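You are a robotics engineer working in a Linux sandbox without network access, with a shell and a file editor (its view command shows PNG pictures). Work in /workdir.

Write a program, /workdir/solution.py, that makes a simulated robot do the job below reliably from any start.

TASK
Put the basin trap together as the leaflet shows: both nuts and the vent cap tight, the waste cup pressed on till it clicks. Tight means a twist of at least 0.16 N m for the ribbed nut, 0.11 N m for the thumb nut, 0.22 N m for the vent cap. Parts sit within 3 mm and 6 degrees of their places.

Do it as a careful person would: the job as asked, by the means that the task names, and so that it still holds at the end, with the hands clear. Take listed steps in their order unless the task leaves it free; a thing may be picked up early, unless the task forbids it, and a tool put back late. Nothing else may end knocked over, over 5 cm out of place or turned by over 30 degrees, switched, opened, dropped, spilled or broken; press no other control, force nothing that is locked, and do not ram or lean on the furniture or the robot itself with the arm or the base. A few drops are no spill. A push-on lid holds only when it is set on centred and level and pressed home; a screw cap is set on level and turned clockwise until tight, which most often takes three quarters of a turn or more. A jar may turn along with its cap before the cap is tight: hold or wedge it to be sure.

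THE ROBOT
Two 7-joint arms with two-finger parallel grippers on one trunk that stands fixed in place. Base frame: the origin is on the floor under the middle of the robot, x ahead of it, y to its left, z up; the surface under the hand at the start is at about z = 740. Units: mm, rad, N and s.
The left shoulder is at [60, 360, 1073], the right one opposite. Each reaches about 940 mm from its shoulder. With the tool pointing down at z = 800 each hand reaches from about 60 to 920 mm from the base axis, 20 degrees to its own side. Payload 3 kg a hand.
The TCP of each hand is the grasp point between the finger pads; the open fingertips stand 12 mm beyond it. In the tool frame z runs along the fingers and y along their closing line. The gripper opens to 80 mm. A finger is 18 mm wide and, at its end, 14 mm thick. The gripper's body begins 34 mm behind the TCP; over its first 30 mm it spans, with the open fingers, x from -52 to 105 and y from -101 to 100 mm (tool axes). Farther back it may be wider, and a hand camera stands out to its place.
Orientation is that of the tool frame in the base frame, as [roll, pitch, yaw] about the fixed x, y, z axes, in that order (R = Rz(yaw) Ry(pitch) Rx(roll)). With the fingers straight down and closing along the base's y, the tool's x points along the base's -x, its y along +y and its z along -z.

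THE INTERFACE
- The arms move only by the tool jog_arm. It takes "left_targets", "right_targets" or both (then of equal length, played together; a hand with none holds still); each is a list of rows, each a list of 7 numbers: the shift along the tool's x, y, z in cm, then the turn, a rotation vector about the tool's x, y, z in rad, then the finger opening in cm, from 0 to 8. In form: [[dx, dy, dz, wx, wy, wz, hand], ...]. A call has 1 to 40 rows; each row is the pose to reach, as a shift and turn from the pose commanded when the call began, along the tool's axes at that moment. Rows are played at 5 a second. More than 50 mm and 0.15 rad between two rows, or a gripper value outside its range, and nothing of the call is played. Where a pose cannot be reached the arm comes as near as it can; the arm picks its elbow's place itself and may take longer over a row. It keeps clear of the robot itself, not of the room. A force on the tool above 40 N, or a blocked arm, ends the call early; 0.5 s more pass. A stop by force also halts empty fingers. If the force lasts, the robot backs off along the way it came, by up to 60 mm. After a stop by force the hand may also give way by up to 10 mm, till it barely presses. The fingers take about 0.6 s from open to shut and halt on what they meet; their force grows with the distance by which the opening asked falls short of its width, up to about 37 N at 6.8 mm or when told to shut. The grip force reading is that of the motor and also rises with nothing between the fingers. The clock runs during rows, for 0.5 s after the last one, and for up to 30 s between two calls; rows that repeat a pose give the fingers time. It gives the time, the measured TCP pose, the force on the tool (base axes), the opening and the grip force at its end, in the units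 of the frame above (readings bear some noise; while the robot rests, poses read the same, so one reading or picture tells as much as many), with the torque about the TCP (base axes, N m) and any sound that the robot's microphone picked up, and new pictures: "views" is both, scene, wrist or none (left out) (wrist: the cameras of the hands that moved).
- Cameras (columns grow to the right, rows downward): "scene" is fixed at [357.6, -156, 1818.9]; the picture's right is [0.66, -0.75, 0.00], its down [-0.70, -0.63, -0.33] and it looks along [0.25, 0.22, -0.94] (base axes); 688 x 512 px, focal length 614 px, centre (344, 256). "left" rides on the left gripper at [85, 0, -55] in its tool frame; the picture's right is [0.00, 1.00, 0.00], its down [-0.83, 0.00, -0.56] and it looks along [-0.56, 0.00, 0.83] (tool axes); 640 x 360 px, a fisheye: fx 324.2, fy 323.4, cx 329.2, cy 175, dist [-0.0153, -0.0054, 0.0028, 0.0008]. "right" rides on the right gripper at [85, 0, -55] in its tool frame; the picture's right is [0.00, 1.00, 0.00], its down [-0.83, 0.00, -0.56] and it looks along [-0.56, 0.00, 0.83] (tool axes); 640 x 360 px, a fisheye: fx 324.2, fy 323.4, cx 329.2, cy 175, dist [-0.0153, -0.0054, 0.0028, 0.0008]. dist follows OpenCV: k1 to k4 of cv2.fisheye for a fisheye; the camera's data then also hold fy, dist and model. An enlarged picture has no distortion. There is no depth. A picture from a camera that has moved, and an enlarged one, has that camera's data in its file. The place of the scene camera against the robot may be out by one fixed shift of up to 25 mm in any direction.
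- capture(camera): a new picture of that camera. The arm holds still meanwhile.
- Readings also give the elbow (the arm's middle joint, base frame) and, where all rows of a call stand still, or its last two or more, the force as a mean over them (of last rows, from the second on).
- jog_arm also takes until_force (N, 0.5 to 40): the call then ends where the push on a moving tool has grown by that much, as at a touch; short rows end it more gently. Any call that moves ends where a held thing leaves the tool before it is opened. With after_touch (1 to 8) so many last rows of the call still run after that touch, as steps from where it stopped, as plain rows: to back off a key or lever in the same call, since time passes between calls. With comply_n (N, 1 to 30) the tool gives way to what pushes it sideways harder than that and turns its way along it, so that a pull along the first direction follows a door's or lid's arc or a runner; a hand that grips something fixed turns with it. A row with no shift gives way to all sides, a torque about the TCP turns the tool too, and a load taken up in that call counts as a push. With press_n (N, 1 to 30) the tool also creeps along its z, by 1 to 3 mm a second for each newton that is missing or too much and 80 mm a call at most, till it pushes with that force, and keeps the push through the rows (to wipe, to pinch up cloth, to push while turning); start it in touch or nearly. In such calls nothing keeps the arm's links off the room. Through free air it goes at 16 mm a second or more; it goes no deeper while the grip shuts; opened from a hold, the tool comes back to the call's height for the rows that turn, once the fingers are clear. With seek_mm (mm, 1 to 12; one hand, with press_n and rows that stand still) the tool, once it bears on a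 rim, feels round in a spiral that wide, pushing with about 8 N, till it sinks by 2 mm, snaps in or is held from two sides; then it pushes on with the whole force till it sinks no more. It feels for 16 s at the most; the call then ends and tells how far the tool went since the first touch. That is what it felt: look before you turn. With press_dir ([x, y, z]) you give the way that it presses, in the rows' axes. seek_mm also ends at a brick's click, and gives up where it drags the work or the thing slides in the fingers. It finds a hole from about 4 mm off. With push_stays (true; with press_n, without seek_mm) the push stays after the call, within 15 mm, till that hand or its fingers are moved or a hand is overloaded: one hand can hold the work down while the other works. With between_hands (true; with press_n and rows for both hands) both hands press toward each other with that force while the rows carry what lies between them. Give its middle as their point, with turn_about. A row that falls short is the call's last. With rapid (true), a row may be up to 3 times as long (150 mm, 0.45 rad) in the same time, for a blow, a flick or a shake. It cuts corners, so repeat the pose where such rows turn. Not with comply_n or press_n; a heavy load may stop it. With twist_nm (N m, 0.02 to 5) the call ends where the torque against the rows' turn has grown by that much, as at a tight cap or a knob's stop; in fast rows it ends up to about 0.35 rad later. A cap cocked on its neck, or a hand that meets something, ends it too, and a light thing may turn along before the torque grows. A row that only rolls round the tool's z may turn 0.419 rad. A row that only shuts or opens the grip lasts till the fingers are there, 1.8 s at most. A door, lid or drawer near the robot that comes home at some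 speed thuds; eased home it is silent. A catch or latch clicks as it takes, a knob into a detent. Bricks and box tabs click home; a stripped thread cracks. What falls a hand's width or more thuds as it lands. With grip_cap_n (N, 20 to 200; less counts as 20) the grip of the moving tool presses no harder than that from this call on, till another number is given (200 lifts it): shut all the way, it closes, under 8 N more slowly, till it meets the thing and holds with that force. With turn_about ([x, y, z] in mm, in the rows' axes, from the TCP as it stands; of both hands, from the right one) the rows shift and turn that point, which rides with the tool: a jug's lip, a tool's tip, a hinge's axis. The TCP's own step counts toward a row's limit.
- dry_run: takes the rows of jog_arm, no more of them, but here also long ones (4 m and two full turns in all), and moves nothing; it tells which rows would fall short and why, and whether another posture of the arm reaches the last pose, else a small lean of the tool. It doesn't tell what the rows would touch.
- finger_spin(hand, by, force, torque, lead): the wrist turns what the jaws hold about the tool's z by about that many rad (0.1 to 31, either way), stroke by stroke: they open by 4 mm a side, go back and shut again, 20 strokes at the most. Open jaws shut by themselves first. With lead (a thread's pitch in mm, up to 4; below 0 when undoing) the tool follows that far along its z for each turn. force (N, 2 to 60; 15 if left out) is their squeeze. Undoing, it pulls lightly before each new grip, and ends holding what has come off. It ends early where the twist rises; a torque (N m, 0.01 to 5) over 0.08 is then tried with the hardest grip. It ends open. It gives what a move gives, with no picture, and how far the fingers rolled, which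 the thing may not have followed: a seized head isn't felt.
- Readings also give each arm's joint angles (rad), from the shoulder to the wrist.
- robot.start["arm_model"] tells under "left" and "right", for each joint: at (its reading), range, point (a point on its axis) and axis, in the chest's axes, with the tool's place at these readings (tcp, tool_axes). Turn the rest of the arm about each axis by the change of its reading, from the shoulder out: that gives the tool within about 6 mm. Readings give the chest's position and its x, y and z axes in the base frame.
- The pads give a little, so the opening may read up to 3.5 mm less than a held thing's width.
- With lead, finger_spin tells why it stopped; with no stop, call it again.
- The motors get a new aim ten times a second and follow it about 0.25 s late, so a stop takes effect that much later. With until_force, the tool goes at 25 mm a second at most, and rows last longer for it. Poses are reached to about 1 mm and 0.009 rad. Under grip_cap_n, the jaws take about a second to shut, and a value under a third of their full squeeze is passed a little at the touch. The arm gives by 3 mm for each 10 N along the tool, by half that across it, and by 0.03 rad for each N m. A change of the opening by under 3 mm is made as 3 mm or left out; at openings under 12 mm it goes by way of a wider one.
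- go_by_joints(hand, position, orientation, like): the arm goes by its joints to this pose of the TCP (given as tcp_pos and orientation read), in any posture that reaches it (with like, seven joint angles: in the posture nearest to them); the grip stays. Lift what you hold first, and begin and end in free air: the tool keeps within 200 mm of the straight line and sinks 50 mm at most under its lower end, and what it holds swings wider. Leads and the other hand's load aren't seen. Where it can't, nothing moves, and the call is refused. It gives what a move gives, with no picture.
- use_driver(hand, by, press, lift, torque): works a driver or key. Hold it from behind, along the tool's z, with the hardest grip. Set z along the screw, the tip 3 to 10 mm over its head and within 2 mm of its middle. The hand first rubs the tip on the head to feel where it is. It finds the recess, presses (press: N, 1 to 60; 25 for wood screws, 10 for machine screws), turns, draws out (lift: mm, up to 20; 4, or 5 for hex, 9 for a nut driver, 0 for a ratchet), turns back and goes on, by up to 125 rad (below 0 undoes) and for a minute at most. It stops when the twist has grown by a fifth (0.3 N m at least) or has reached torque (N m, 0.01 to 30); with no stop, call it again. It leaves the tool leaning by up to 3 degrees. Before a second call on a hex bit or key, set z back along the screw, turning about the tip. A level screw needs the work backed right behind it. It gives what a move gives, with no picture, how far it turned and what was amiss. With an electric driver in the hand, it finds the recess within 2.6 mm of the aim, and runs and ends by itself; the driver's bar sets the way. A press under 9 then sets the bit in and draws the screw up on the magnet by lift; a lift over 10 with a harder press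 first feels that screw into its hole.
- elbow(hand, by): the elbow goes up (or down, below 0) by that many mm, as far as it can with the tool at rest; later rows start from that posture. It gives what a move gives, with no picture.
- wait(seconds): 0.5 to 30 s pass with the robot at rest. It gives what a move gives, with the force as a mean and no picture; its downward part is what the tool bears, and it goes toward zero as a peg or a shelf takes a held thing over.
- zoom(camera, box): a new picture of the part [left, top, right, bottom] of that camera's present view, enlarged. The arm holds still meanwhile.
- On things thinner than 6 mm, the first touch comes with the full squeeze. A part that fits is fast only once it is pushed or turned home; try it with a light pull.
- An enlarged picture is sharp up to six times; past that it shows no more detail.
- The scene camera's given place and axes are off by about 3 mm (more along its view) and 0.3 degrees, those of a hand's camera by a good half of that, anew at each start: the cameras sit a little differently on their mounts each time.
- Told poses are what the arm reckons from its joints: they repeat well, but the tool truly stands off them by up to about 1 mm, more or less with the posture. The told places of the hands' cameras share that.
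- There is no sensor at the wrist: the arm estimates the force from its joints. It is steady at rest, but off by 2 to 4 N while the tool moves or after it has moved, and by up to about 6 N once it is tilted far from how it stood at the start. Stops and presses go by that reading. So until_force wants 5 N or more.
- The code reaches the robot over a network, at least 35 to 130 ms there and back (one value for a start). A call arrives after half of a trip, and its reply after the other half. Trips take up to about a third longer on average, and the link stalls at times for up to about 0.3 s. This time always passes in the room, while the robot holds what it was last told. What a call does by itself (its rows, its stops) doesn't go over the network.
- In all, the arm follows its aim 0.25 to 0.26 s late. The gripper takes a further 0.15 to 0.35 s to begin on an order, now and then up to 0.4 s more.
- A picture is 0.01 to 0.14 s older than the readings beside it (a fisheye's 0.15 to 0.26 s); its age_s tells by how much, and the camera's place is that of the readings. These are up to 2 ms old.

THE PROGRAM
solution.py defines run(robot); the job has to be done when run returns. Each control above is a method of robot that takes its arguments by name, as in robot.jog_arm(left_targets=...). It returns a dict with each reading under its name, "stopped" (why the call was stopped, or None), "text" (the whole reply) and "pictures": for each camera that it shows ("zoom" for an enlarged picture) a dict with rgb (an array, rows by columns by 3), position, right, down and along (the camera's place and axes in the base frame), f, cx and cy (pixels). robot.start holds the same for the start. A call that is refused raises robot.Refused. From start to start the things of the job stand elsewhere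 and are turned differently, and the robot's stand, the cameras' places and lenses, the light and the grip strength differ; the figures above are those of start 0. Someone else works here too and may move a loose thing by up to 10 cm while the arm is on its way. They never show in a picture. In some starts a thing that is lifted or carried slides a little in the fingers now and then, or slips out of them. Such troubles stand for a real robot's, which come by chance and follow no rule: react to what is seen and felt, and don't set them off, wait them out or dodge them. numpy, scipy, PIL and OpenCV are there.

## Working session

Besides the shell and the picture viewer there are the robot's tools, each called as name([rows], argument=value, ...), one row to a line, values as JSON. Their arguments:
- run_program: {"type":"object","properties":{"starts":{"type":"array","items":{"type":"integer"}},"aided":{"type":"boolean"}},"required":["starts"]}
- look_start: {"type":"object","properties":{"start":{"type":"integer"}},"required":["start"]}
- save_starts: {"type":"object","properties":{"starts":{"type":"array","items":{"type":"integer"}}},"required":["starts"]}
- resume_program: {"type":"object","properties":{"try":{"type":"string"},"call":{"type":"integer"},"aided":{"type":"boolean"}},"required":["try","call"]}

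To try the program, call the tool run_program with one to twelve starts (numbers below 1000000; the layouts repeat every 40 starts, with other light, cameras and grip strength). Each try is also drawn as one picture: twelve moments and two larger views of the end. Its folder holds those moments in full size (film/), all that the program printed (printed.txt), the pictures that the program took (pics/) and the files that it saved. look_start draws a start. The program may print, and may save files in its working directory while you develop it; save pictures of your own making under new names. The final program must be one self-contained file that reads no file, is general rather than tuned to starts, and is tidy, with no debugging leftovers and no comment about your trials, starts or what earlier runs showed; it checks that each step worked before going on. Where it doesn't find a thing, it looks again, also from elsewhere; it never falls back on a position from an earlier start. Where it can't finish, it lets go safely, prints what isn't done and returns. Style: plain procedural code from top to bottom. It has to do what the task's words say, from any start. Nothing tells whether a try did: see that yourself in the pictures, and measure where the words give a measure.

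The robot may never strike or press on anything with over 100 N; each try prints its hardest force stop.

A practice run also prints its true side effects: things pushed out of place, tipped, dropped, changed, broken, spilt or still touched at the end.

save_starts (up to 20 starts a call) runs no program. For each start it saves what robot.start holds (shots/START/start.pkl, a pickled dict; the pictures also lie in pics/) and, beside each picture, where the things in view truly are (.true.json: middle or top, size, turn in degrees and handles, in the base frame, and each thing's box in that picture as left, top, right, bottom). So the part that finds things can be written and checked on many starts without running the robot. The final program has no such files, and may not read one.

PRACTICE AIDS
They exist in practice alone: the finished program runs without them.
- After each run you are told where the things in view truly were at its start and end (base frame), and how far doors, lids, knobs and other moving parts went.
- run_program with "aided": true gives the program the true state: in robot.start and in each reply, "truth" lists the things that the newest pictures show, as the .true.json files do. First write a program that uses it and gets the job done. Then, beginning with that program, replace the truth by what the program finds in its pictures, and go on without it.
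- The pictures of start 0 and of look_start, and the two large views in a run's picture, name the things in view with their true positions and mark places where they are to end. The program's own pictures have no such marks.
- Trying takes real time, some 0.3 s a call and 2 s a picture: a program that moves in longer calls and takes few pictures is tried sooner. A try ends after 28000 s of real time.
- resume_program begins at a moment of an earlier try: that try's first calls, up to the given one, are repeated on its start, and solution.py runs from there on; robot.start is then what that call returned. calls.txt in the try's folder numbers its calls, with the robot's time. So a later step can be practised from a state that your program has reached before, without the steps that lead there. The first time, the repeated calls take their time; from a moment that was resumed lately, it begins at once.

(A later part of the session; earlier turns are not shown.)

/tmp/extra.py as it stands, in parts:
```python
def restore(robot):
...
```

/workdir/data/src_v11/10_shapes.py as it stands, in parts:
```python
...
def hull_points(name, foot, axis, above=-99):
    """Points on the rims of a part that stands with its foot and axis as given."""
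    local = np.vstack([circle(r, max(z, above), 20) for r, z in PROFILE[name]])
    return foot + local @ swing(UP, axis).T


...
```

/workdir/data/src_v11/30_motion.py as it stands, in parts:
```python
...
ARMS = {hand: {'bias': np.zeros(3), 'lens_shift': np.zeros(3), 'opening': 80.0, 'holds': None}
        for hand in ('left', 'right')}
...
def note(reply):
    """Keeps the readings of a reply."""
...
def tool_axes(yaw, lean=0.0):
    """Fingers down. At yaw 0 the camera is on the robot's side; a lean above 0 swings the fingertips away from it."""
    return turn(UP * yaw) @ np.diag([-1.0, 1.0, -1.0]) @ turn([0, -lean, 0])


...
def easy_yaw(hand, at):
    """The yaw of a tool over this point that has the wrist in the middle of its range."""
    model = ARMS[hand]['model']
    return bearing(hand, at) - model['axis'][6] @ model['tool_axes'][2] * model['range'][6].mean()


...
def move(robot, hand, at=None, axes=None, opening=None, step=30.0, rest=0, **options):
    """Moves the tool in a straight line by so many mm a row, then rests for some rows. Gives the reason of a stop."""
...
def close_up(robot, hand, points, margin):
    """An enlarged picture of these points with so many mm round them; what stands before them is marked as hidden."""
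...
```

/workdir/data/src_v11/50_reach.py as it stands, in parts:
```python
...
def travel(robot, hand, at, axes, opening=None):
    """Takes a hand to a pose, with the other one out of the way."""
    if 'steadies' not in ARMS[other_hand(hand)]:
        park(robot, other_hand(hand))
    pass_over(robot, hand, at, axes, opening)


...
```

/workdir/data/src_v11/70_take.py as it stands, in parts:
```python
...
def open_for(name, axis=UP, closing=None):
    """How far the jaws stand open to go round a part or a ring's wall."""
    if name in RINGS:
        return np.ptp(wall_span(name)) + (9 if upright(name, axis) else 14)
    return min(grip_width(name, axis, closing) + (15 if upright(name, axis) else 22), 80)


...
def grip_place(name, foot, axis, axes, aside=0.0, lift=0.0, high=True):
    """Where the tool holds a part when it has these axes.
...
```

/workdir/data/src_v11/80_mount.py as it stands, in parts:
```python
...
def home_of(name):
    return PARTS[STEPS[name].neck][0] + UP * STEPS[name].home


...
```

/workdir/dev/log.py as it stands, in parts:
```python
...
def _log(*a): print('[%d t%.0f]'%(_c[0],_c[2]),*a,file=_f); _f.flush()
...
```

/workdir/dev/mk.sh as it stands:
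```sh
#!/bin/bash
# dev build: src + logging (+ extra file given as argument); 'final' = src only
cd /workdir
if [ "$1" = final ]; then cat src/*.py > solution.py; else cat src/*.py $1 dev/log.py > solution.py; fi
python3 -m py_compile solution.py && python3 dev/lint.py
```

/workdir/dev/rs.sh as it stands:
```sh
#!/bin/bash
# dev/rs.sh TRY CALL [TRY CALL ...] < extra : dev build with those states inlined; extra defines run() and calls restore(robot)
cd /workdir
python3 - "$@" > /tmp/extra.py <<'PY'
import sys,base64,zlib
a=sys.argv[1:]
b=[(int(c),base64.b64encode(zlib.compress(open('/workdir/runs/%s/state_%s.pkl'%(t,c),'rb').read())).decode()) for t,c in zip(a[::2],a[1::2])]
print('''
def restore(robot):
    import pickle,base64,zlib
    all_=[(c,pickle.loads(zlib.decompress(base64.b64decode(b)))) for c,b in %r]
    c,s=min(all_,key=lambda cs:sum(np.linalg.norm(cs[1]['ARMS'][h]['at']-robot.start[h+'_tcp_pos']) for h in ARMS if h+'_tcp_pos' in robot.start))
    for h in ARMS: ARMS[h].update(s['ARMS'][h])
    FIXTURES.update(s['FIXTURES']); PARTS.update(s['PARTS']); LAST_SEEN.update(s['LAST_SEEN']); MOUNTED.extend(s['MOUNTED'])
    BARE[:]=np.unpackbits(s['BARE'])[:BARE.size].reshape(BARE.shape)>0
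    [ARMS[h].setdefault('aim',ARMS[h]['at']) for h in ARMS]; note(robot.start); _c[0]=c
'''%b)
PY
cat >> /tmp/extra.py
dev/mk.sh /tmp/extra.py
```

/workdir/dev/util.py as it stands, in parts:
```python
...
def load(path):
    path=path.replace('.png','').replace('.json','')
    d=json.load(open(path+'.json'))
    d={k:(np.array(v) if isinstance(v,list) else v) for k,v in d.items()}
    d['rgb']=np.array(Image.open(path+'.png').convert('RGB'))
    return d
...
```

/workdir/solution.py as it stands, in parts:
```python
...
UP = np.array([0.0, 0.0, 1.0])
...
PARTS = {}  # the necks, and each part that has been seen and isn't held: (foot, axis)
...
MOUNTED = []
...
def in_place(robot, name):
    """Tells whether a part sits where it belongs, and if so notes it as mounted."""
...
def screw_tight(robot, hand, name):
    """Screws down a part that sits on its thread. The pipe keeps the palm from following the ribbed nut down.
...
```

View /tmp/m.png

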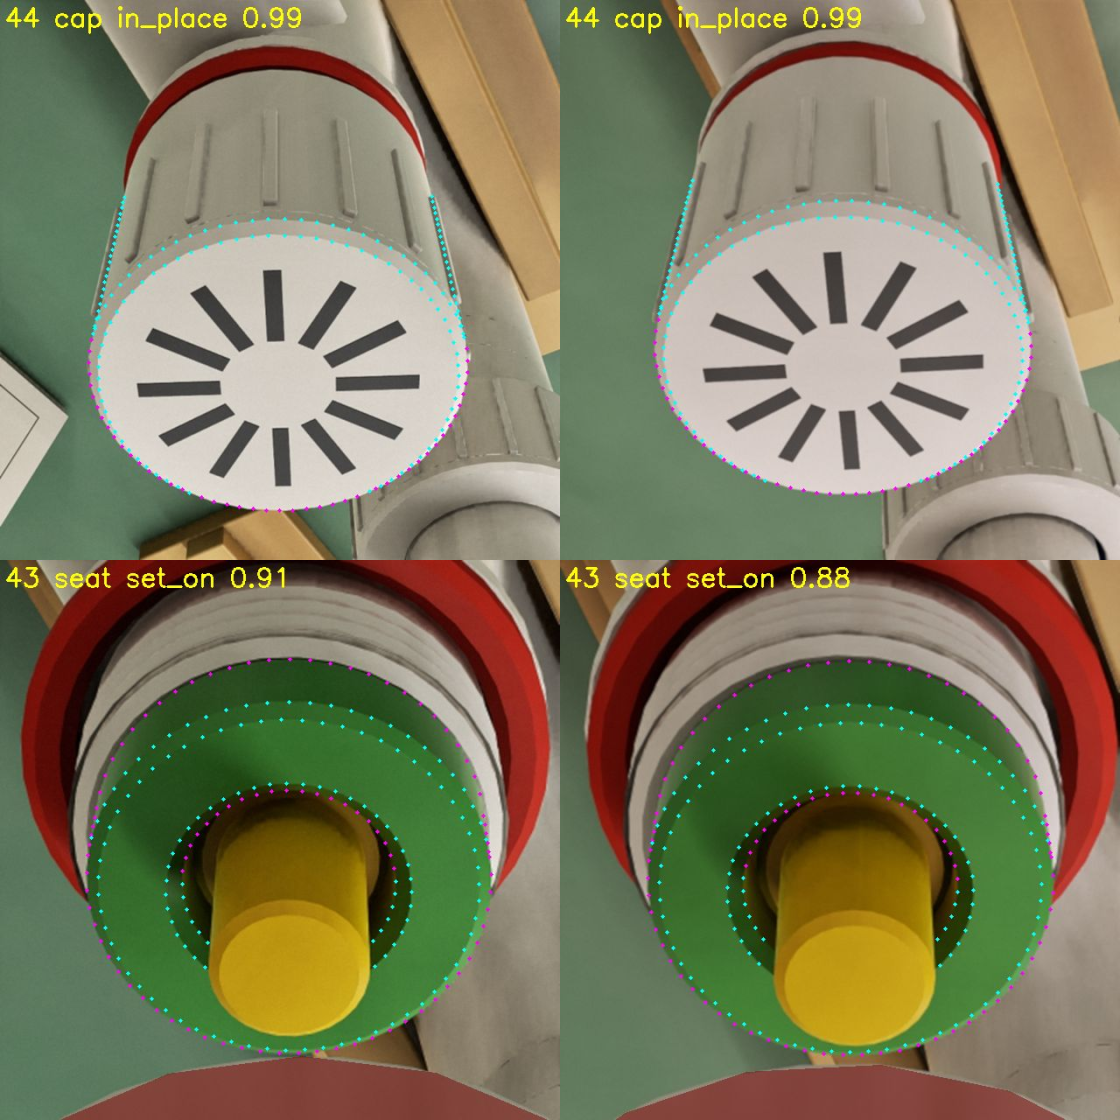

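```bash
cd /workdir; cat > dev/t_cap.py <<'E'
import pickle,glob,re,sys,numpy as np
name=sys.argv[1]; rows=[]
for d in sorted(glob.glob('/workdir/runs/0[4-9]*')):
    try: log=open(d+'/log.txt').read()
    except: continue
    segs=re.findall(r'== mount %s\n(.*?)(?=== mount|END)'%name,log,re.S)
    if not segs: continue
    s=segs[-1]
    a=re.findall(r'FIT (\d+) check_load %s'%name,s); b=re.findall(r'FIT (\d+) in_place %s'%name,s)
    if not a or not b: continue
    try:
        A=pickle.load(open(d+'/fit_%03d_%s.pkl'%(int(a[-1]),name),'rb'))['true']; Bp=pickle.load(open(d+'/fit_%03d_%s.pkl'%(int(b[0]),name),'rb')); B=Bp['true']
    except Exception as e: continue
    if not A or not B: continue
    r=[float(x) for x in re.findall(r'fingers rolled: ([\d.]+)',s)]; st=re.findall(r'strokes: (\d+)',s)
    dy=(A['yaw']-B['yaw'])%360
    touch=re.findall(r'set_on<mount  . \[ *[-\d.]+ +[-\d.]+ +([\d.]+) *\].*until',s)
    rows.append((d[-12:],np.degrees(sum(r)),dy,B['centre'][2],Bp['out'][0][2],r,st,s.count('unwind<')//2,touch[-1:]))
for x in rows[-int(sys.argv[2]):]: print('%s rolled %5.0f (mod %3.0f) true turn mod %3.0f z %.0f seen %.1f'%(x[0],x[1],x[1]%360,x[2],x[3],x[4]),*x[5:])
print('seen z',np.percentile([x[4] for x in rows],[0,5,50,95,99,100]).round(1))
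E
python3 dev/t_cap.py cap 50
```

```text
050_start323 rolled  1084 (mod   4) true turn mod 356 z 894 seen 873.2 [3.002, 15.917] ['2', '8'] 0 ['917.']
050_start333 rolled  1071 (mod 351) true turn mod   2 z 893 seen 872.7 [3.002, 15.691] ['3', '8'] 0 ['917.1']
050_start363 rolled  1085 (mod   5) true turn mod 356 z 893 seen 872.8 [3.002, 15.935] ['3', '8'] 0 ['917.9']
053_start402 rolled  1243 (mod 163) true turn mod 170 z 893 seen 873.2 [3.002, 18.675, 0.017] ['3', '7', '2'] 0 []
053_start404 rolled  1071 (mod 351) true turn mod   2 z 893 seen 872.7 [3.002, 15.691] ['3', '8'] 0 []
053_start414 rolled  1081 (mod   1) true turn mod   3 z 893 seen 873.4 [3.002, 15.865] ['3', '8'] 0 []
058_start562 rolled  1078 (mod 358) true turn mod 358 z 894 seen 873.0 [3.002, 15.813] ['3', '8'] 0 ['916.6']
058_start563 rolled  1071 (mod 351) true turn mod   1 z 893 seen 873.1 [3.002, 15.691] ['3', '8'] 0 ['923.2']
058_start565 rolled  1083 (mod   3) true turn mod   2 z 893 seen 874.0 [3.002, 15.9] ['2', '8'] 0 ['917.6']
058_start567 rolled  1060 (mod 340) true turn mod   3 z 893 seen 872.9 [3.002, 15.499] ['3', '8'] 0 ['917.']
058_start568 rolled  1071 (mod 351) true turn mod   3 z 893 seen 872.8 [3.002, 15.691] ['3', '8'] 0 ['915.7']
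058_start569 rolled  1074 (mod 354) true turn mod   0 z 893 seen 872.9 [3.002, 15.01, 0.733] ['3', '6', '2'] 0 ['917.3']
058_start570 rolled  1214 (mod 134) true turn mod 140 z 893 seen 872.9 [3.002, 18.151, 0.035] ['3', '7', '2'] 0 ['917.5']
058_start571 rolled  1071 (mod 351) true turn mod   1 z 893 seen 872.8 [3.002, 15.691] ['3', '8'] 0 ['916.1']
058_start572 rolled  1078 (mod 358) true turn mod   2 z 893 seen 872.9 [3.002, 15.813] ['3', '8'] 0 ['916.1']
058_start574 rolled  1066 (mod 346) true turn mod   3 z 893 seen 873.1 [3.002, 15.603] ['3', '8'] 0 ['917.4']
058_start575 rolled  1073 (mod 353) true turn mod   2 z 893 seen 873.8 [3.002, 15.725] ['3', '8'] 0 ['918.1']
058_start578 rolled  1086 (mod   6) true turn mod 359 z 893 seen 873.6 [3.002, 11.327, 4.625] ['3', '7', '6'] 0 ['916.9']
066_start220 rolled  1071 (mod 351) true turn mod   1 z 893 seen 873.1 [3.002, 15.691] ['3', '8'] 0 ['917.1']
066_start221 rolled  1076 (mod 356) true turn mod   2 z 893 seen 872.9 [3.002, 15.778] ['2', '8'] 0 ['917.5']
066_start223 rolled  1111 (mod  31) true turn mod   2 z 893 seen 873.1 [3.002, 15.533, 0.855] ['3', '6', '2'] 0 ['916.9']
066_start224 rolled  1073 (mod 353) true turn mod 357 z 894 seen 873.1 [3.002, 15.725] ['3', '8'] 0 ['916.7']
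066_start225 rolled  1078 (mod 358) true turn mod   3 z 893 seen 872.9 [3.002, 15.813] ['3', '8'] 0 ['916.7']
066_start226 rolled  1071 (mod 351) true turn mod   3 z 893 seen 873.3 [3.002, 15.691] ['3', '8'] 0 ['917.5']
066_start227 rolled  1073 (mod 353) true turn mod   2 z 893 seen 873.3 [3.002, 15.725] ['3', '8'] 0 ['916.6']
066_start228 rolled  1193 (mod 113) true turn mod 112 z 893 seen 873.4 [3.002, 17.82] ['3', '8'] 0 ['918.']
066_start229 rolled  1084 (mod   4) true turn mod   3 z 894 seen 872.8 [3.002, 15.917] ['2', '8'] 0 ['918.5']
071_start720 rolled  1073 (mod 353) true turn mod   1 z 894 seen 873.5 [3.002, 15.725] ['3', '8'] 0 ['917.3']
071_start721 rolled  1113 (mod  33) true turn mod  47 z 894 seen 872.9 [3.002, 16.424] ['3', '8'] 0 ['918.9']
071_start722 rolled  1129 (mod  49) true turn mod  51 z 894 seen 872.9 [3.002, 16.703] ['3', '8'] 0 ['918.8']
071_start723 rolled  1085 (mod   5) true turn mod 354 z 894 seen 872.8 [3.002, 15.935] ['3', '8'] 0 ['917.']
071_start724 rolled  1080 (mod   0) true turn mod   0 z 893 seen 873.2 [3.002, 15.848] ['3', '8'] 0 ['916.2']
071_start726 rolled  1071 (mod 351) true turn mod   0 z 893 seen 872.7 [3.002, 15.691] ['3', '8'] 0 ['916.5']
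071_start727 rolled  1093 (mod  13) true turn mod 355 z 894 seen 872.8 [3.002, 16.074] ['3', '8'] 0 ['917.3']
071_start728 rolled  1078 (mod 358) true turn mod 357 z 893 seen 872.7 [3.002, 15.813] ['3', '8'] 0 ['917.']
071_start729 rolled  1071 (mod 351) true turn mod   3 z 893 seen 872.9 [3.002, 15.691] ['3', '8'] 0 ['917.3']
071_start730 rolled  1086 (mod   6) true turn mod   3 z 893 seen 873.0 [3.002, 15.952] ['3', '8'] 0 ['917.9']
071_start731 rolled  1076 (mod 356) true turn mod   0 z 893 seen 873.6 [3.002, 15.778] ['2', '8'] 0 ['916.8']
077_start740 rolled  1081 (mod   1) true turn mod   1 z 893 seen 872.8 [3.002, 15.865] ['3', '8'] 0 ['917.4']
077_start741 rolled  1143 (mod  63) true turn mod 273 z 896 seen 874.9 [3.002, 15.708, 1.239] ['2', '6', '3'] 2 ['917.8']
077_start742 rolled  1205 (mod 125) true turn mod 172 z 893 seen 872.8 [3.002, 18.029] ['3', '8'] 0 ['918.7']
077_start743 rolled  1090 (mod  10) true turn mod 356 z 894 seen 872.9 [3.002, 16.022] ['3', '8'] 0 ['917.5']
077_start744 rolled  1078 (mod 358) true turn mod 359 z 894 seen 873.0 [3.002, 15.813] ['3', '8'] 0 ['916.6']
077_start745 rolled  1078 (mod 358) true turn mod   2 z 893 seen 872.9 [3.002, 15.813] ['3', '8'] 0 ['916.8']
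077_start746 rolled  1071 (mod 351) true turn mod   1 z 893 seen 872.8 [3.002, 15.691] ['3', '8'] 0 ['917.7']
077_start747 rolled  1066 (mod 346) true turn mod   1 z 893 seen 872.5 [3.002, 15.603] ['3', '8'] 0 ['917.4']
077_start748 rolled  1066 (mod 346) true turn mod 357 z 893 seen 873.4 [3.002, 15.603] ['3', '8'] 0 ['917.9']
077_start749 rolled  1089 (mod   9) true turn mod 358 z 894 seen 873.0 [3.002, 16.005] ['2', '8'] 0 ['917.1']
077_start760 rolled  1073 (mod 353) true turn mod   0 z 894 seen 873.3 [3.002, 15.725] ['3', '8'] 0 ['916.4']
077_start761 rolled  1071 (mod 351) true turn mod 359 z 893 seen 873.0 [3.002, 15.691] ['3', '8'] 0 ['917.6']
seen z [872.5 872.7 873.  873.7 874.1 874.9]
```

```bash
cd /workdir; cat > /tmp/t.py <<'E'
import pickle,sys,numpy as np
np.set_printoptions(suppress=True,precision=2,linewidth=220)
def calls(run):
    f=open('/workdir/runs/%s/calls.pkl'%run,'rb'); out=[]
    while True:
        try: out.append(pickle.load(f))
        except Exception: return out
run,h,a,b=sys.argv[1],sys.argv[2],int(sys.argv[3]),int(sys.argv[4])
for n,name,who,k,r in calls(run):
    if a<=n<=b: print(n,name,who,'t',r['time_s'],np.array(r[h+'_joint angles']),'yaw',r[h+'_orientation'],'tq',r[h+'_ft_torque'],{x:y for x,y in r.items() if not x.startswith(('left','right','chest','time'))})
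E
python3 /tmp/t.py 077_start741 right 204 219 | cut -c1-330; echo; python3 /tmp/t.py 077_start740 right 204 214 | cut -c1-330; python3 -c "
import pickle
s=pickle.load(open('/workdir/runs/077_start741/state_192.pkl','rb')); print(s['ARMS']['right']['model']['range'])"; grep -c "unwind<" runs/07[17]*/log.txt
```

```text
204 jog_arm set_on<mount t 525.4 [ 0.3   0.36  0.01  2.    0.    0.78 -0.78] yaw [3.14, 0.007, -2.052] tq [0.01, -0.15, -0.06] {'stopped': "stopped in row 8 (right hand): the force on the tool changed by as much as was asked; the commanded pose now lies on the row's line, as far along as the tool got", 'stopped in row 8 (right h
205 finger_spin spin<set_on t 533.5 [ 0.7   0.4  -0.41  1.99  0.23  0.8   2.07] yaw [-3.135, -0.005, 1.225] tq [0.1, -0.13, -0.09] {'stopped': None, 'fingers rolled': 3.002, 'strokes': 2}
206 jog_arm unwind<spin t 538.5 [ 0.29  0.37  0.02  2.   -0.01  0.78 -0.5 ] yaw [3.137, 0.002, -2.327] tq [0.2, -0.28, -0.08] {'stopped': None}
207 jog_arm unwind<spin t 539.2 [ 0.27  0.37  0.04  2.   -0.02  0.78 -0.62] yaw [3.136, 0.002, -2.203] tq [0.05, -0.16, 0.02] {'stopped': None}
208 jog_arm let_go<set_on t 541.6 [ 0.27  0.36  0.04  2.   -0.02  0.78 -0.62] yaw [3.138, 0.002, -2.203] tq [0.16, -0.18, 0.02] {'stopped': None}
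209 jog_arm let_go<set_on t 543.2 [ 0.26  0.31  0.05  1.97 -0.01  0.86 -0.63] yaw [3.129, 0.0, -2.203] tq [0.09, -0.28, -0.09] {'stopped': None}
210 jog_arm travel<screw_tight t 545.3 [ 0.25  0.32  0.07  1.98 -0.03  0.84 -0.76] yaw [-3.142, 0.002, -2.051] tq [0.15, -0.31, -0.03] {'stopped': None}
211 jog_arm screw_tight<finish t 546.9 [ 0.25  0.35  0.07  1.99 -0.03  0.8  -0.76] yaw [-3.142, 0.002, -2.051] tq [-0.05, -0.23, -0.06] {'stopped': None}
212 jog_arm screw_tight<finish t 549.0 [ 0.24  0.37  0.07  1.99 -0.03  0.78 -0.77] yaw [3.142, 0.002, -2.042] tq [0.06, -0.17, -0.05] {'stopped': None}
213 jog_arm screw_tight<finish t 551.0 [ 0.25  0.37  0.07  2.   -0.04  0.78 -0.77] yaw [-3.138, 0.002, -2.042] tq [0.04, -0.35, -0.05] {'stopped': None}
214 finger_spin spin<screw_tight t 612.3 [ 0.99  0.5  -0.72  1.97  0.44  0.83  2.07] yaw [-3.141, 0.004, 1.091] tq [-0.07, -0.33, -0.09] {'stopped': None, 'fingers rolled': 15.708, 'strokes': 6}
215 jog_arm unwind<spin t 617.4 [ 0.56  0.39 -0.26  2.    0.14  0.77 -0.46] yaw [-3.138, 0.004, -2.461] tq [0.14, -0.33, -0.05] {'stopped': None}
216 jog_arm unwind<spin t 618.2 [ 0.54  0.4  -0.24  1.99  0.12  0.78 -0.58] yaw [-3.138, -0.007, -2.334] tq [0.22, -0.33, -0.01] {'stopped': None}
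217 finger_spin spin<screw_tight t 637.1 [ 0.77  0.44 -0.48  1.98  0.28  0.8   1.13] yaw [-3.133, -0.004, 2.14] tq [0.24, -0.24, 0.06] {'stopped': 'the twist at the wrist rose to the torque asked for', 'fingers rolled': 1.239, 'strokes': 3}
218 jog_arm screw_tight<finish t 638.5 [ 0.77  0.44 -0.48  1.98  0.28  0.8   1.13] yaw [-3.133, -0.004, 2.14] tq [0.22, -0.24, 0.06] {'stopped': None}
219 jog_arm screw_tight<finish t 639.9 [ 0.78  0.37 -0.51  1.97  0.23  0.87  1.16] yaw [-3.133, -0.004, 2.14] tq [-0.1, -0.31, -0.05] {'stopped': None}

204 jog_arm set_on<mount t 516.1 [ 0.37  0.75  0.04  1.35 -0.03  1.04 -0.77] yaw [3.138, 0.0, -1.962] tq [-0.18, -0.12, -0.14] {'stopped': "stopped in row 8 (right hand): the force on the tool changed by as much as was asked; the commanded pose now lies on the row's line, as far along as the tool got", 'stopped in row 8 (right h
205 finger_spin spin<set_on t 533.7 [ 0.44  0.76 -0.06  1.34  0.07  1.05  0.09] yaw [3.127, -0.007, -2.873] tq [-0.05, 0.16, -0.17] {'stopped': None, 'fingers rolled': 3.002, 'strokes': 3}
206 jog_arm let_go<set_on t 536.1 [ 0.44  0.76 -0.06  1.34  0.07  1.05  0.09] yaw [3.127, -0.007, -2.873] tq [-0.04, 0.18, -0.18] {'stopped': None}
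207 jog_arm let_go<set_on t 537.6 [ 0.44  0.72 -0.06  1.31  0.06  1.11  0.09] yaw [3.127, -0.007, -2.873] tq [0.13, 0.15, 0.06] {'stopped': None}
208 jog_arm travel<screw_tight t 540.7 [ 0.33  0.72  0.09  1.34 -0.07  1.09 -0.75] yaw [-3.138, -0.003, -1.958] tq [-0.02, 0.1, -0.12] {'stopped': None}
209 jog_arm screw_tight<finish t 542.3 [ 0.33  0.74  0.09  1.35 -0.07  1.05 -0.75] yaw [-3.138, -0.003, -1.958] tq [0.21, 0.01, 0.04] {'stopped': None}
210 jog_arm screw_tight<finish t 544.6 [ 0.33  0.75  0.09  1.35 -0.07  1.04 -0.76] yaw [3.134, 0.004, -1.958] tq [0.24, -0.22, 0.05] {'stopped': None}
211 jog_arm screw_tight<finish t 546.8 [ 0.33  0.75  0.09  1.35 -0.07  1.04 -0.75] yaw [3.136, 0.004, -1.958] tq [-0.07, -0.17, 0.0] {'stopped': None}
212 finger_spin spin<screw_tight t 622.4 [ 0.15  0.8   0.35  1.34 -0.29  1.05 -1.4 ] yaw [-3.142, 0.0, -1.203] tq [-0.07, -0.29, -0.1] {'stopped': 'the twist at the wrist rose to the torque asked for', 'fingers rolled': 15.865, 'strokes': 8}
213 jog_arm screw_tight<finish t 623.7 [ 0.15  0.8   0.35  1.34 -0.29  1.05 -1.4 ] yaw [-3.142, 0.0, -1.203] tq [-0.06, -0.27, -0.1] {'stopped': None}
214 jog_arm screw_tight<finish t 625.1 [ 0.14  0.75  0.36  1.33 -0.27  1.11 -1.41] yaw [-3.142, 0.0, -1.204] tq [0.22, -0.21, 0.06] {'stopped': None}
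[[-2.86234  2.86234]
 [-1.72788  1.72788]
 [-2.86234  2.86234]
 [ 0.10472  3.03687]
 [-2.86234  2.86234]
 [-0.57596  3.12414]
 [-3.64774  2.07694]]
runs/071_start720/log.txt:0
runs/071_start721/log.txt:0
runs/071_start722/log.txt:0
runs/071_start723/log.txt:0
runs/071_start724/log.txt:0
runs/071_start725/log.txt:0
runs/071_start726/log.txt:0
runs/071_start727/log.txt:2
runs/071_start728/log.txt:0
runs/071_start729/log.txt:0
runs/071_start730/log.txt:0
runs/071_start731/log.txt:0
runs/077_start740/log.txt:0
runs/077_start741/log.txt:4
runs/077_start742/log.txt:0
runs/077_start743/log.txt:0
runs/077_start744/log.txt:0
runs/077_start745/log.txt:0
runs/077_start746/log.txt:0
runs/077_start747/log.txt:0
runs/077_start748/log.txt:0
runs/077_start749/log.txt:1
runs/077_start760/log.txt:0
runs/077_start761/log.txt:0
```

```bash
cd /workdir; dev/rs.sh 077_start741 222 <<'E'
def run(robot):
    restore(robot); MOUNTED.remove('cap'); PARTS['cap']=(PARTS['cap'][0]+UP*2,UP)
    for _ in range(3):
        screw_tight(robot,'right','cap'); in_place(robot,'cap')
        if 'cap' in MOUNTED: MOUNTED.remove('cap')
E
```

```text
unused: []
longest line 5596
```

resume_program(try="077_start741", call=222, aided=true)

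```text
start 741: the program ran to its end; ended at 734 s after 30 calls; force stops 0; side effects: none; picture: runs/078_start741/film.png
truly, at the start (base frame, mm): inlet pipe middle [535.0, -135.0, 782.0], turned -79.0 degrees; blue washer middle [762.0, 32.0, 761.0], turned -86.0 degrees; red ring middle [747.0, 272.0, 759.0], turned -86.0 degrees; valve seat middle [697.0, -255.0, 752.0], turned -53.0 degrees; valve float middle [586.0, -307.0, 756.0], turned -43.0 degrees; black gasket middle [757.0, 110.0, 760.0], turned -86.0 degrees; strainer middle [752.0, 195.0, 762.0], turned -86.0 degrees; drain cover middle [438.0, -453.0, 751.0], turned -141.0 degrees; ribbed nut middle [523.0, 298.0, 753.0], turned -14.0 degrees; vent cap middle [514.0, -229.0, 761.0], turned -41.0 degrees; waste cup middle [579.0, 44.0, 774.0], turned 169.0 degrees; thumb nut middle [437.0, -173.0, 746.0], turned -166.0 degrees; ribbed board middle [754.0, 150.0, 748.0], turned -86.0 degrees
truly, at the end (base frame, mm): inlet pipe middle [640.0, -85.0, 877.0], turned -135.0 degrees; blue washer middle [640.0, -85.0, 869.0], turned 159.0 degrees; red ring middle [640.0, -175.0, 870.0], turned -74.0 degrees; valve float middle [643.0, -173.0, 900.0], turned 83.0 degrees; black gasket middle [757.0, 110.0, 760.0], turned -86.0 degrees; strainer middle [752.0, 195.0, 762.0], turned -86.0 degrees; drain cover middle [438.0, -453.0, 751.0], turned -141.0 degrees; ribbed nut middle [640.0, -85.0, 864.0], turned -41.0 degrees; vent cap middle [640.0, -175.0, 896.0], turned 63.0 degrees; waste cup middle [579.0, 44.0, 774.0], turned 169.0 degrees; thumb nut middle [437.0, -173.0, 746.0], turned -166.0 degrees; leaflet middle [906.0, -255.0, 873.0], turned -81.0 degrees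; ribbed board middle [754.0, 150.0, 748.0], turned -86.0 degrees
```

```bash
cd /workdir; cut -c1-260 runs/078_start741/log.txt
```

```text
[224 t650] screw_tight<run  r [ 640.  -174.5  917.8] w 59.9 F [-1.6  0.3  0.6] {'until_force': 6} 
[225 t652] screw_tight<run  r [ 640.3 -174.3  909.3] w 59.9 F [-3.   0.9  1.1] {'until_force': 5} 
[226 t654] screw_tight<run  r [ 640.2 -174.2  909.4] w 45.4 F [-5.6 -0.4  2.6]  
[227 t668] spin<screw_tight finger_spin r [ 640.8 -174.2  910. ] w 68.4 F [-3.2  0.1  0.6] {'by': 20, 'torque': 0.36, 'lead': 3} ['fingers rolled: 0.419', 'strokes: 2', 'stopped: the twist at the wrist rose to the torque asked for']
[228 t669] screw_tight<run  r [ 640.8 -174.2  910. ] w 68.4 F [-3.3  0.   0.5]  
[229 t670] screw_tight<run  r [ 640.1 -174.2  945.8] w 68.4 F [-2.2  1.1  0.2]  
[229 t670] == in_place cap
[232 t674]   FIT 1 in_place cap [ 641.34 -174.7   875.1 ] d(tool) [-1.1 -0.4 -2.1] tilt [ 0.  -0.1] up 0 share 0.99 sup 28 col 0.91  true [640.0, -175.0, 896.0] tilt 0
[232 t674]   FIT 2 in_place cap [ 641.37 -174.65  875.08] d(tool) [-1.1 -0.4 -2.1] tilt [ 0.1 -0.1] up 0 share 0.99 sup 28 col 0.91  true [640.0, -175.0, 896.0] tilt 0
[232 t674]   -> False
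[234 t678] screw_tight<run  r [ 640.5 -174.4  917.6] w 59.9 F [-2.6 -1.1  2.1] {'until_force': 6} 
[235 t680] screw_tight<run  r [ 640.5 -173.8  909.9] w 59.9 F [-3.2  0.6  3.2] {'until_force': 5} 
[236 t682] screw_tight<run  r [ 640.3 -173.7  910. ] w 45.2 F [-0.5  0.9  2.6]  
[237 t696] spin<screw_tight finger_spin r [ 640.3 -174.2  910.2] w 68.9 F [-2.9  0.6 -0.2] {'by': 20, 'torque': 0.36, 'lead': 3} ['fingers rolled: 0.035', 'strokes: 2', 'stopped: the twist at the wrist rose to the torque asked for']
[238 t698] screw_tight<run  r [ 640.3 -174.2  910.2] w 68.9 F [-2.7  0.6 -0.2]  
[239 t699] screw_tight<run  r [ 640.2 -173.5  945.6] w 68.9 F [-2.1  0.5 -0.4]  
[239 t699] == in_place cap
[242 t702]   FIT 3 in_place cap [ 641.23 -174.7   875.06] d(tool) [-1.  -0.3 -2.1] tilt [-0.   0.1] up 0 share 0.99 sup 29 col 0.91  true [640.0, -175.0, 896.0] tilt 0
[242 t702]   FIT 4 in_place cap [ 641.27 -174.61  875.  ] d(tool) [-1.1 -0.3 -2. ] tilt [0.1 0.1] up 0 share 0.99 sup 30 col 0.91  true [640.0, -175.0, 896.0] tilt 0
[242 t702]   -> False
[244 t707] screw_tight<run  r [ 640.4 -173.8  918.3] w 60.8 F [-1.8 -1.2  1.1] {'until_force': 6} 
[245 t709] screw_tight<run  r [ 640.9 -173.6  909.7] w 60.8 F [-3.  -0.6  1.5] {'until_force': 5} 
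[246 t711] screw_tight<run  r [ 640.4 -173.4  909.7] w 45.2 F [-1.5  0.5  1.6]  
[247 t728] spin<screw_tight finger_spin r [ 640.1 -173.4  910. ] w 68.9 F [-1.1  0.2  0.1] {'by': 20, 'torque': 0.36, 'lead': 3} ['fingers rolled: 0.855', 'strokes: 2', 'stopped: the twist at the wrist rose to the torque asked for']
[248 t729] screw_tight<run  r [ 640.1 -173.4  910. ] w 68.9 F [-1.1  0.4  0.1]  
[249 t730] screw_tight<run  r [ 640.3 -174.6  945.9] w 68.9 F [-3.2  0.5  0.2]  
[249 t730] == in_place cap
[252 t733]   FIT 5 in_place cap [ 641.13 -174.74  874.88] d(tool) [-0.9 -0.2 -1.9] tilt [0.  0.4] up 0 share 0.99 sup 27 col 0.91  true [640.0, -175.0, 896.0] tilt 0
[252 t733]   FIT 6 in_place cap [ 641.17 -174.71  874.86] d(tool) [-1.  -0.2 -1.9] tilt [0.  0.4] up 0 share 0.99 sup 27 col 0.91  true [640.0, -175.0, 896.0] tilt 0
[252 t733]   -> False
[252 t733] END mounted 6 real 68 s cpu 4 s
```

```bash
cd /workdir; ls runs/077_start741/pics | sed -n 60,110p | tr '\n' ' '; echo; ls runs/078_start741 runs/078_start741/pics | tr '\n' ' '; awk '/== mount float/,/== mount cap/' runs/077_start741/log.txt | cut -c1-220;  python3 - <<'E'
import pickle
for n in ('039_float','040_float'):
    import glob
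    for f in glob.glob('/workdir/runs/077_start741/fit_0[34]*_float.pkl'): print(f[-18:],pickle.load(open(f,'rb'))['true'])
    break
E
```

```text
143_zoom.png 149_zoom.json 149_zoom.png 150_zoom.json 150_zoom.png 168_zoom.json 168_zoom.png 171_zoom.json 171_zoom.png 179_zoom.json 179_zoom.png 180_zoom.json 180_zoom.png 192_zoom.json 192_zoom.png 196_zoom.json 196_zoom.png 203_zoom.json 203_zoom.png 204_zoom.json 204_zoom.png 210_zoom.json 210_zoom.png 212_zoom.json 212_zoom.png 220_zoom.json 220_zoom.png 221_zoom.json 221_zoom.png 228_zoom.json 228_zoom.png 230_zoom.json 230_zoom.png 238_zoom.json 238_zoom.png 239_zoom.json 239_zoom.png 262_zoom.json 262_zoom.png 268_zoom.json 268_zoom.png 275_zoom.json 275_zoom.png 276_zoom.json 276_zoom.png 289_zoom.json 289_zoom.png 291_zoom.json 291_zoom.png 298_zoom.json 298_zoom.png 
runs/078_start741: calls.pkl calls.txt film film.png fit_001_cap.jpg fit_001_cap.pkl fit_002_cap.jpg fit_002_cap.pkl fit_003_cap.jpg fit_003_cap.pkl fit_004_cap.jpg fit_004_cap.pkl fit_005_cap.jpg fit_005_cap.pkl fit_006_cap.jpg fit_006_cap.pkl log.txt pics printed.txt solution.py  runs/078_start741/pics: 263_zoom.json 263_zoom.png 273_zoom.json 273_zoom.png 284_zoom.json 284_zoom.png 295_zoom.json 295_zoom.png [175 t474] == mount float
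[177 t480]   FIT 36 aim_at float [ 587.62 -306.23  739.38] d(tool) [ 0.7 -1.1  0.6] tilt [-0.2  0.3] up 0 share 1.00 sup 51 col 0.97  true [586.0, -307.0, 756.0] tilt 0
[178 t482] take<mount  r [ 585.6 -307.   790.5] w 26.1 F [-3.4 -0.8  2.2]  
[179 t484] take<mount  r [ 585.9 -307.2  774.4] w 26.1 F [-3.1 -0.5  1.2] {'until_force': 8} 
[180 t485] take<mount  r [ 586.  -307.2  774.5] w 10.8 F [-2.1 -0.4  0.4]  
[181 t487] take<mount  r [ 584.8 -306.9  798.9] w 10.8 F [-0.8  0.1 -1.4]  
[184 t492]   FIT 37 check_load float [ 641.88 -174.4   933.82] d(tool) [-0.5 -0.6  0.5] tilt [ 0.2 -0.1] up 1 share 0.96 sup 25 col 0.86  true [640.0, -175.0, 951.0] tilt 0
[185 t492]   FIT 38 set_on seat [ 641.08 -174.85  872.42] d(tool) [ 0.8  0.  -1.7] tilt [-0.4 -0.2] up 0 share 0.88 sup 48 col 0.86  true [640.0, -175.0, 883.0] tilt 0
[186 t494] set_on<mount  r [ 639.  -175.5  931.9] w 10.8 F [-1.6 -1.4  1. ]  
[187 t496] set_on<mount  r [ 638.7 -175.8  908.9] w 10.8 F [-3.7 -0.7  5.8] {'until_force': 6} 
[188 t499] let_go<set_on  r [ 638.6 -175.8  908.9] w 23.8 F [-2.5 -0.3  1.3]  
[189 t501] let_go<set_on  r [ 639.1 -175.7  941.5] w 23.8 F [-2.7 -0.6  0.7]  
[189 t501] == in_place float
[192 t504]   FIT 39 in_place float [ 640.51 -175.41  874.44] d(tool) [-0.1  0.  -0.4] tilt [ 0.2 -0.1] up 0 share 0.99 sup 30 col 0.96  true [639.0, -176.0, 891.0] tilt 0
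[192 t504]   FIT 40 in_place float [ 640.45 -175.61  874.52] d(tool) [ 0.1 -0.  -0.5] tilt [-0.1 -0. ] up 0 share 0.99 sup 30 col 0.95  true [639.0, -176.0, 891.0] tilt 0
[192 t504]   -> True
[192 t504] == mount cap
/fit_036_float.pkl {'name': 'valve float', 'centre': [586.0, -307.0, 756.0], 'size': [16.0, 16.0, 33.0], 'yaw': -43.0, 'tilt': 0, 'foot_top_z': [740.0, 773.0]}
/fit_039_float.pkl {'name': 'valve float', 'centre': [639.0, -176.0, 891.0], 'size': [16.0, 16.0, 33.0], 'yaw': 3.0, 'tilt': 0, 'foot_top_z': [875.0, 908.0]}
/fit_040_float.pkl {'name': 'valve float', 'centre': [639.0, -176.0, 891.0], 'size': [16.0, 16.0, 33.0], 'yaw': 3.0, 'tilt': 0, 'foot_top_z': [875.0, 908.0]}
/fit_037_float.pkl {'name': 'valve float', 'centre': [640.0, -175.0, 951.0], 'size': [16.0, 16.0, 33.0], 'yaw': 3.0, 'tilt': 0, 'foot_top_z': [934.0, 968.0]}
```

View /workdir/runs/078_start741/film.png

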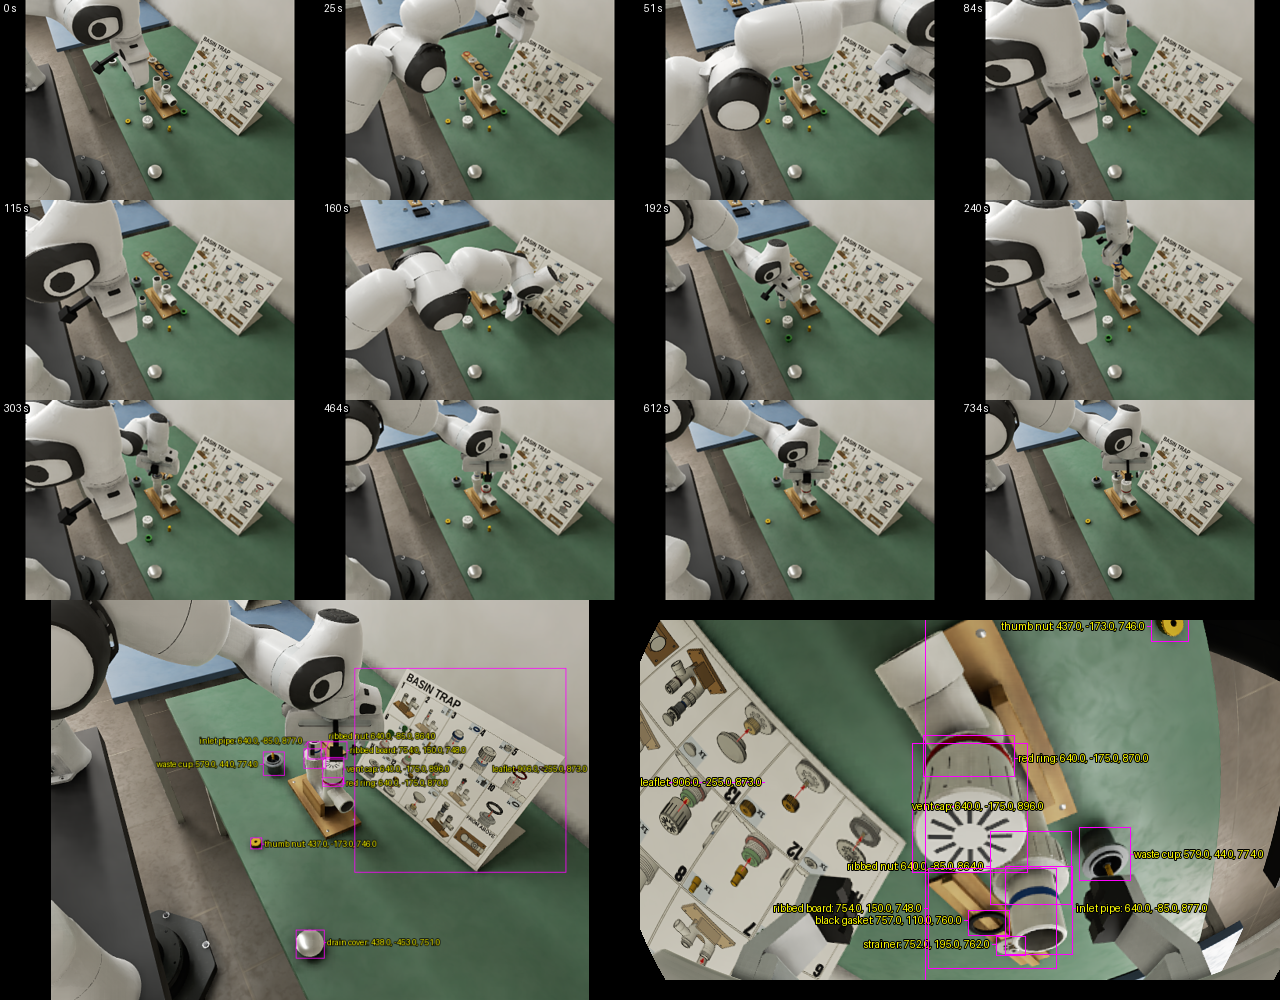

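```bash
cd /workdir; dev/rs.sh 077_start741 222 <<'E'
def run(robot):
    restore(robot); MOUNTED.remove('cap'); hand='right'; name='cap'; arm=ARMS[hand]; foot=PARTS['cap'][0]+UP*2
    axes = tool_axes(easy_yaw(hand, foot)); at = grip_place(name, foot, UP, axes)
    travel(robot, hand, at+UP*40, axes, open_for(name)); move(robot,hand,at,axes,step=4,rest=2,until_force=6)
    move(robot, hand, opening=0, rest=4, grip_cap_n=200)
    for _ in range(3):
        r=note(robot.finger_spin(hand=hand,by=-25,force=25,lead=-3)); _log(r['text'][-600:])
        if arm['width']<50: break
    arm['opening']=0
    r=robot.capture(camera='right'); _log(r.get('truth'))
    move(robot,hand,arm['at']+UP*70,step=5,until_force=10)
    r=robot.capture(camera='right'); _log(r.get('truth'))
    close_up(robot,hand,hull_points('float',home_of('float'),UP),25)
E
```

```text
unused: []
longest line 5596
```

resume_program(try="077_start741", call=222, aided=true)

```text
start 741: the program ran to its end; ended at 738 s after 9 calls; force stops 0; side effects: trap vent cap is still touched; picture: runs/079_start741/film.png
truly, at the start (base frame, mm): inlet pipe middle [535.0, -135.0, 782.0], turned -79.0 degrees; blue washer middle [762.0, 32.0, 761.0], turned -86.0 degrees; red ring middle [747.0, 272.0, 759.0], turned -86.0 degrees; valve seat middle [697.0, -255.0, 752.0], turned -53.0 degrees; valve float middle [586.0, -307.0, 756.0], turned -43.0 degrees; black gasket middle [757.0, 110.0, 760.0], turned -86.0 degrees; strainer middle [752.0, 195.0, 762.0], turned -86.0 degrees; drain cover middle [438.0, -453.0, 751.0], turned -141.0 degrees; ribbed nut middle [523.0, 298.0, 753.0], turned -14.0 degrees; vent cap middle [514.0, -229.0, 761.0], turned -41.0 degrees; waste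 cup middle [579.0, 44.0, 774.0], turned 169.0 degrees; thumb nut middle [437.0, -173.0, 746.0], turned -166.0 degrees; ribbed board middle [754.0, 150.0, 748.0], turned -86.0 degrees
truly, at the end (base frame, mm): inlet pipe middle [640.0, -85.0, 877.0], turned -135.0 degrees; red ring middle [640.0, -175.0, 870.0], turned -74.0 degrees; valve seat middle [639.0, -173.0, 892.0], turned 45.0 degrees; valve float middle [637.0, -169.0, 898.0], turned 170.0 degrees; black gasket middle [757.0, 110.0, 760.0], turned -86.0 degrees; strainer middle [752.0, 195.0, 762.0], turned -86.0 degrees; drain cover middle [438.0, -453.0, 751.0], turned -141.0 degrees; ribbed nut middle [640.0, -85.0, 864.0], turned -41.0 degrees; vent cap middle [640.0, -175.0, 978.0], turned -114.0 degrees; waste cup middle [579.0, 44.0, 774.0], turned 169.0 degrees; thumb nut middle [437.0, -173.0, 746.0], turned -166.0 degrees; leaflet middle [906.0, -255.0, 873.0], turned -81.0 degrees; ribbed board middle [754.0, 150.0, 748.0], turned -86.0 degrees
```

```bash
cd /workdir; cut -c1-1500 runs/079_start741/log.txt; ls runs/079_start741/pics
```

```text
[224 t650] run<run  r [ 640.2 -174.   909.3] w 59.9 F [-2.4  0.4  2.5] {'until_force': 6} 
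[225 t652] run<run  r [ 640.2 -174.   909.3] w 45.4 F [ 0.3 -0.3  2.2]  
[226 t715] run<run finger_spin r [ 640.2 -174.5  915. ] w 68.6 F [-2.8 -0.9  1.2] {'by': -25, 'lead': -3} ['fingers rolled: -12.06', 'strokes: 6']
[226 t715] grip_force: 0.1
left_joint angles: [-0.063, -0.848, -0.138, 2.658, -0.105, 1.335, -0.127]
left_elbow: [-123.1, 359.9, 1342.8]
right_tcp_pos: [640.2, -174.5, 915.0]
right_orientation: [3.126, -0.002, 0.574]
right_ft_force: [-2.8, -0.9, 1.2]
right_mean force: [-2.88, -0.82, 1.23]
right_ft_torque: [0.07, -0.29, -0.05]
right_width: 68.6
right_grip_force: 0.1
right_joint angles: [-0.138, 0.417, 0.475, 1.984, -0.283, 0.796, -3.217]
right_elbow: [257.9, -350.1, 1332.1]
chest position: [0.2, -0.0, 1073.1]
chest axes: [[1.0, 0.0, 0.0], [0.0, 1.0, 0.0], [0.0, 0.0, 1.0]]
fingers rolled: -12.06
strokes: 6
[227 t734] run<run finger_spin r [ 638.8 -175.2  922.5] w 45.4 F [-1.   0.3  0. ] {'by': -25, 'lead': -3} ['fingers rolled: -3.665', 'strokes: 2', 'stopped: it has come off its thread and is still held']
[227 t734]  0.0
left_joint angles: [-0.063, -0.848, -0.138, 2.658, -0.105, 1.335, -0.127]
left_elbow: [-123.1, 359.9, 1342.8]
right_tcp_pos: [638.8, -175.2, 922.5]
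right_orientation: [3.124, 0.0, 1.102]
right_ft_force: [-1.0, 0.3, 0.0]
right_ft_torque: [0.01, -0.08, -0.06]
right_width: 45.4
right_grip_force: 26.0
right_joint angles: [-0.37, 0.464, 0.726, 1.983, -0.429, 0.836, -3.648]
right_elbow: [263.0, -380.0, 1327.9]
chest position: [0.2, -0.0, 1073.1]
chest axes: [[1.0, 0.0, 0.0], [0.0, 1.0, 0.0], [0.0, 0.0, 1.0]]
fingers rolled: -3.665
strokes: 2
stopped: it has come off its thread and is still held
[228 t734] [{'name': 'inlet pipe', 'centre': [640.0, -85.0, 877.0], 'size': [32.0, 32.0, 85.0], 'yaw': -135.0, 'tilt': 0, 'foot_top_z': [835.0, 920.0]}, {'name': 'blue washer', 'centre': [640.0, -85.0, 869.0], 'size': [41.0, 41.0, 8.0], 'yaw': 159.0, 'tilt': 0, 'foot_top_z': [865.0, 873.0]}, {'name': 'red ring', 'centre': [640.0, -175.0, 870.0], 'size': [47.0, 47.0, 5.0], 'yaw': -74.0, 'tilt': 0, 'foot_top_z': [868.0, 873.0]}, {'name': 'black gasket', 'centre': [757.0, 110.0, 760.0], 'size': [57.0, 57.0, 6.0], 'yaw': -86.0, 'tilt': 0, 'foot_top_z': [757.0, 763.0]}, {'name': 'strainer', 'centre': [752.0, 195.0, 762.0], 'size': [57.0, 57.0, 11.0], 'yaw': -86.0, 'tilt': 0, 'foot_top_z': [757.0, 768.0]}, {'name': 'drain cover', 'centre': [438.0, -453.0, 751.0], 'size': [54.0, 54.0, 21.0], 'yaw': -141.0, 'tilt': 0, 'foot_top_z': [740.0, 761.0]}, {'name': 'ribbed nut', 'centre': [640.0, -85.0, 864.0], 'size': [52.0, 52.0, 25.0], 'yaw': -41.0, 'tilt': 0, 'foot_top_z': [851.0, 876.0]}, {'name': 'vent cap', 'centre': [640.0, -175.0, 908.0], 'size': [46.0, 46.0, 41.0], 'yaw': -114.0, 'tilt': 1, 'foot_top_z': [887.0, 930.0]}, {'name': 'waste cup', 'centre': [579.0, 44.0, 774.0], 'size': [57.0, 57.0, 68.0], 'yaw': 169.0, 'tilt': 0, 'foot_top_z': [740.0, 808.0]}, {'name': 'thumb nut', 'centre': [437.0, -173.0, 746.0], 'size': [25.0, 25.0, 12.0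], 'yaw': -166.0, 'tilt': 0, 'foot_top_z': [740.0, 752.0]}, {'name': 'leaflet', 'centre': [906.0, -255.0, 873.0], 'size': [420.0, 193.0, 265.0], 'ya
[229 t738] run<run  r [ 638.8 -176.   992.3] w 45.4 F [-1.7  0.5  0.9] {'until_force': 10} 
[230 t738] [{'name': 'inlet pipe', 'centre': [640.0, -85.0, 877.0], 'size': [32.0, 32.0, 85.0], 'yaw': -135.0, 'tilt': 0, 'foot_top_z': [835.0, 920.0]}, {'name': 'red ring', 'centre': [640.0, -175.0, 870.0], 'size': [47.0, 47.0, 5.0], 'yaw': -74.0, 'tilt': 0, 'foot_top_z': [868.0, 873.0]}, {'name': 'valve seat', 'centre': [639.0, -173.0, 892.0], 'size': [32.0, 32.0, 23.0], 'yaw': 45.0, 'tilt': 31, 'foot_top_z': [871.0, 912.0]}, {'name': 'valve float', 'centre': [637.0, -169.0, 898.0], 'size': [16.0, 16.0, 33.0], 'yaw': 170.0, 'tilt': 31, 'foot_top_z': [878.0, 918.0]}, {'name': 'black gasket', 'centre': [757.0, 110.0, 760.0], 'size': [57.0, 57.0, 6.0], 'yaw': -86.0, 'tilt': 0, 'foot_top_z': [757.0, 763.0]}, {'name': 'strainer', 'centre': [752.0, 195.0, 762.0], 'size': [57.0, 57.0, 11.0], 'yaw': -86.0, 'tilt': 0, 'foot_top_z': [757.0, 768.0]}, {'name': 'drain cover', 'centre': [438.0, -453.0, 751.0], 'size': [54.0, 54.0, 21.0], 'yaw': -141.0, 'tilt': 0, 'foot_top_z': [740.0, 761.0]}, {'name': 'ribbed nut', 'centre': [640.0, -85.0, 864.0], 'size': [52.0, 52.0, 25.0], 'yaw': -41.0, 'tilt': 0, 'foot_top_z': [851.0, 876.0]}, {'name': 'vent cap', 'centre': [640.0, -175.0, 978.0], 'size': [46.0, 46.0, 41.0], 'yaw': -114.0, 'tilt': 1, 'foot_top_z': [957.0, 999.0]}, {'name': 'waste cup', 'centre': [579.0, 44.0, 774.0], 'size': [57.0, 57.0, 68.0], 'yaw': 169.0, 'tilt': 0, 'foot_top_z': [740.0, 808.0]}, {'name': 'thumb nut', 'centre': [437.0, -173.0, 746.0], 'size': [25.0, 25.0, 12.0], '
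[231 t738] END mounted 6 real 98 s cpu 1 s
264_zoom.json
264_zoom.png
271_right.json
271_right.png
273_right.json
273_right.png
274_zoom.json
274_zoom.png
```

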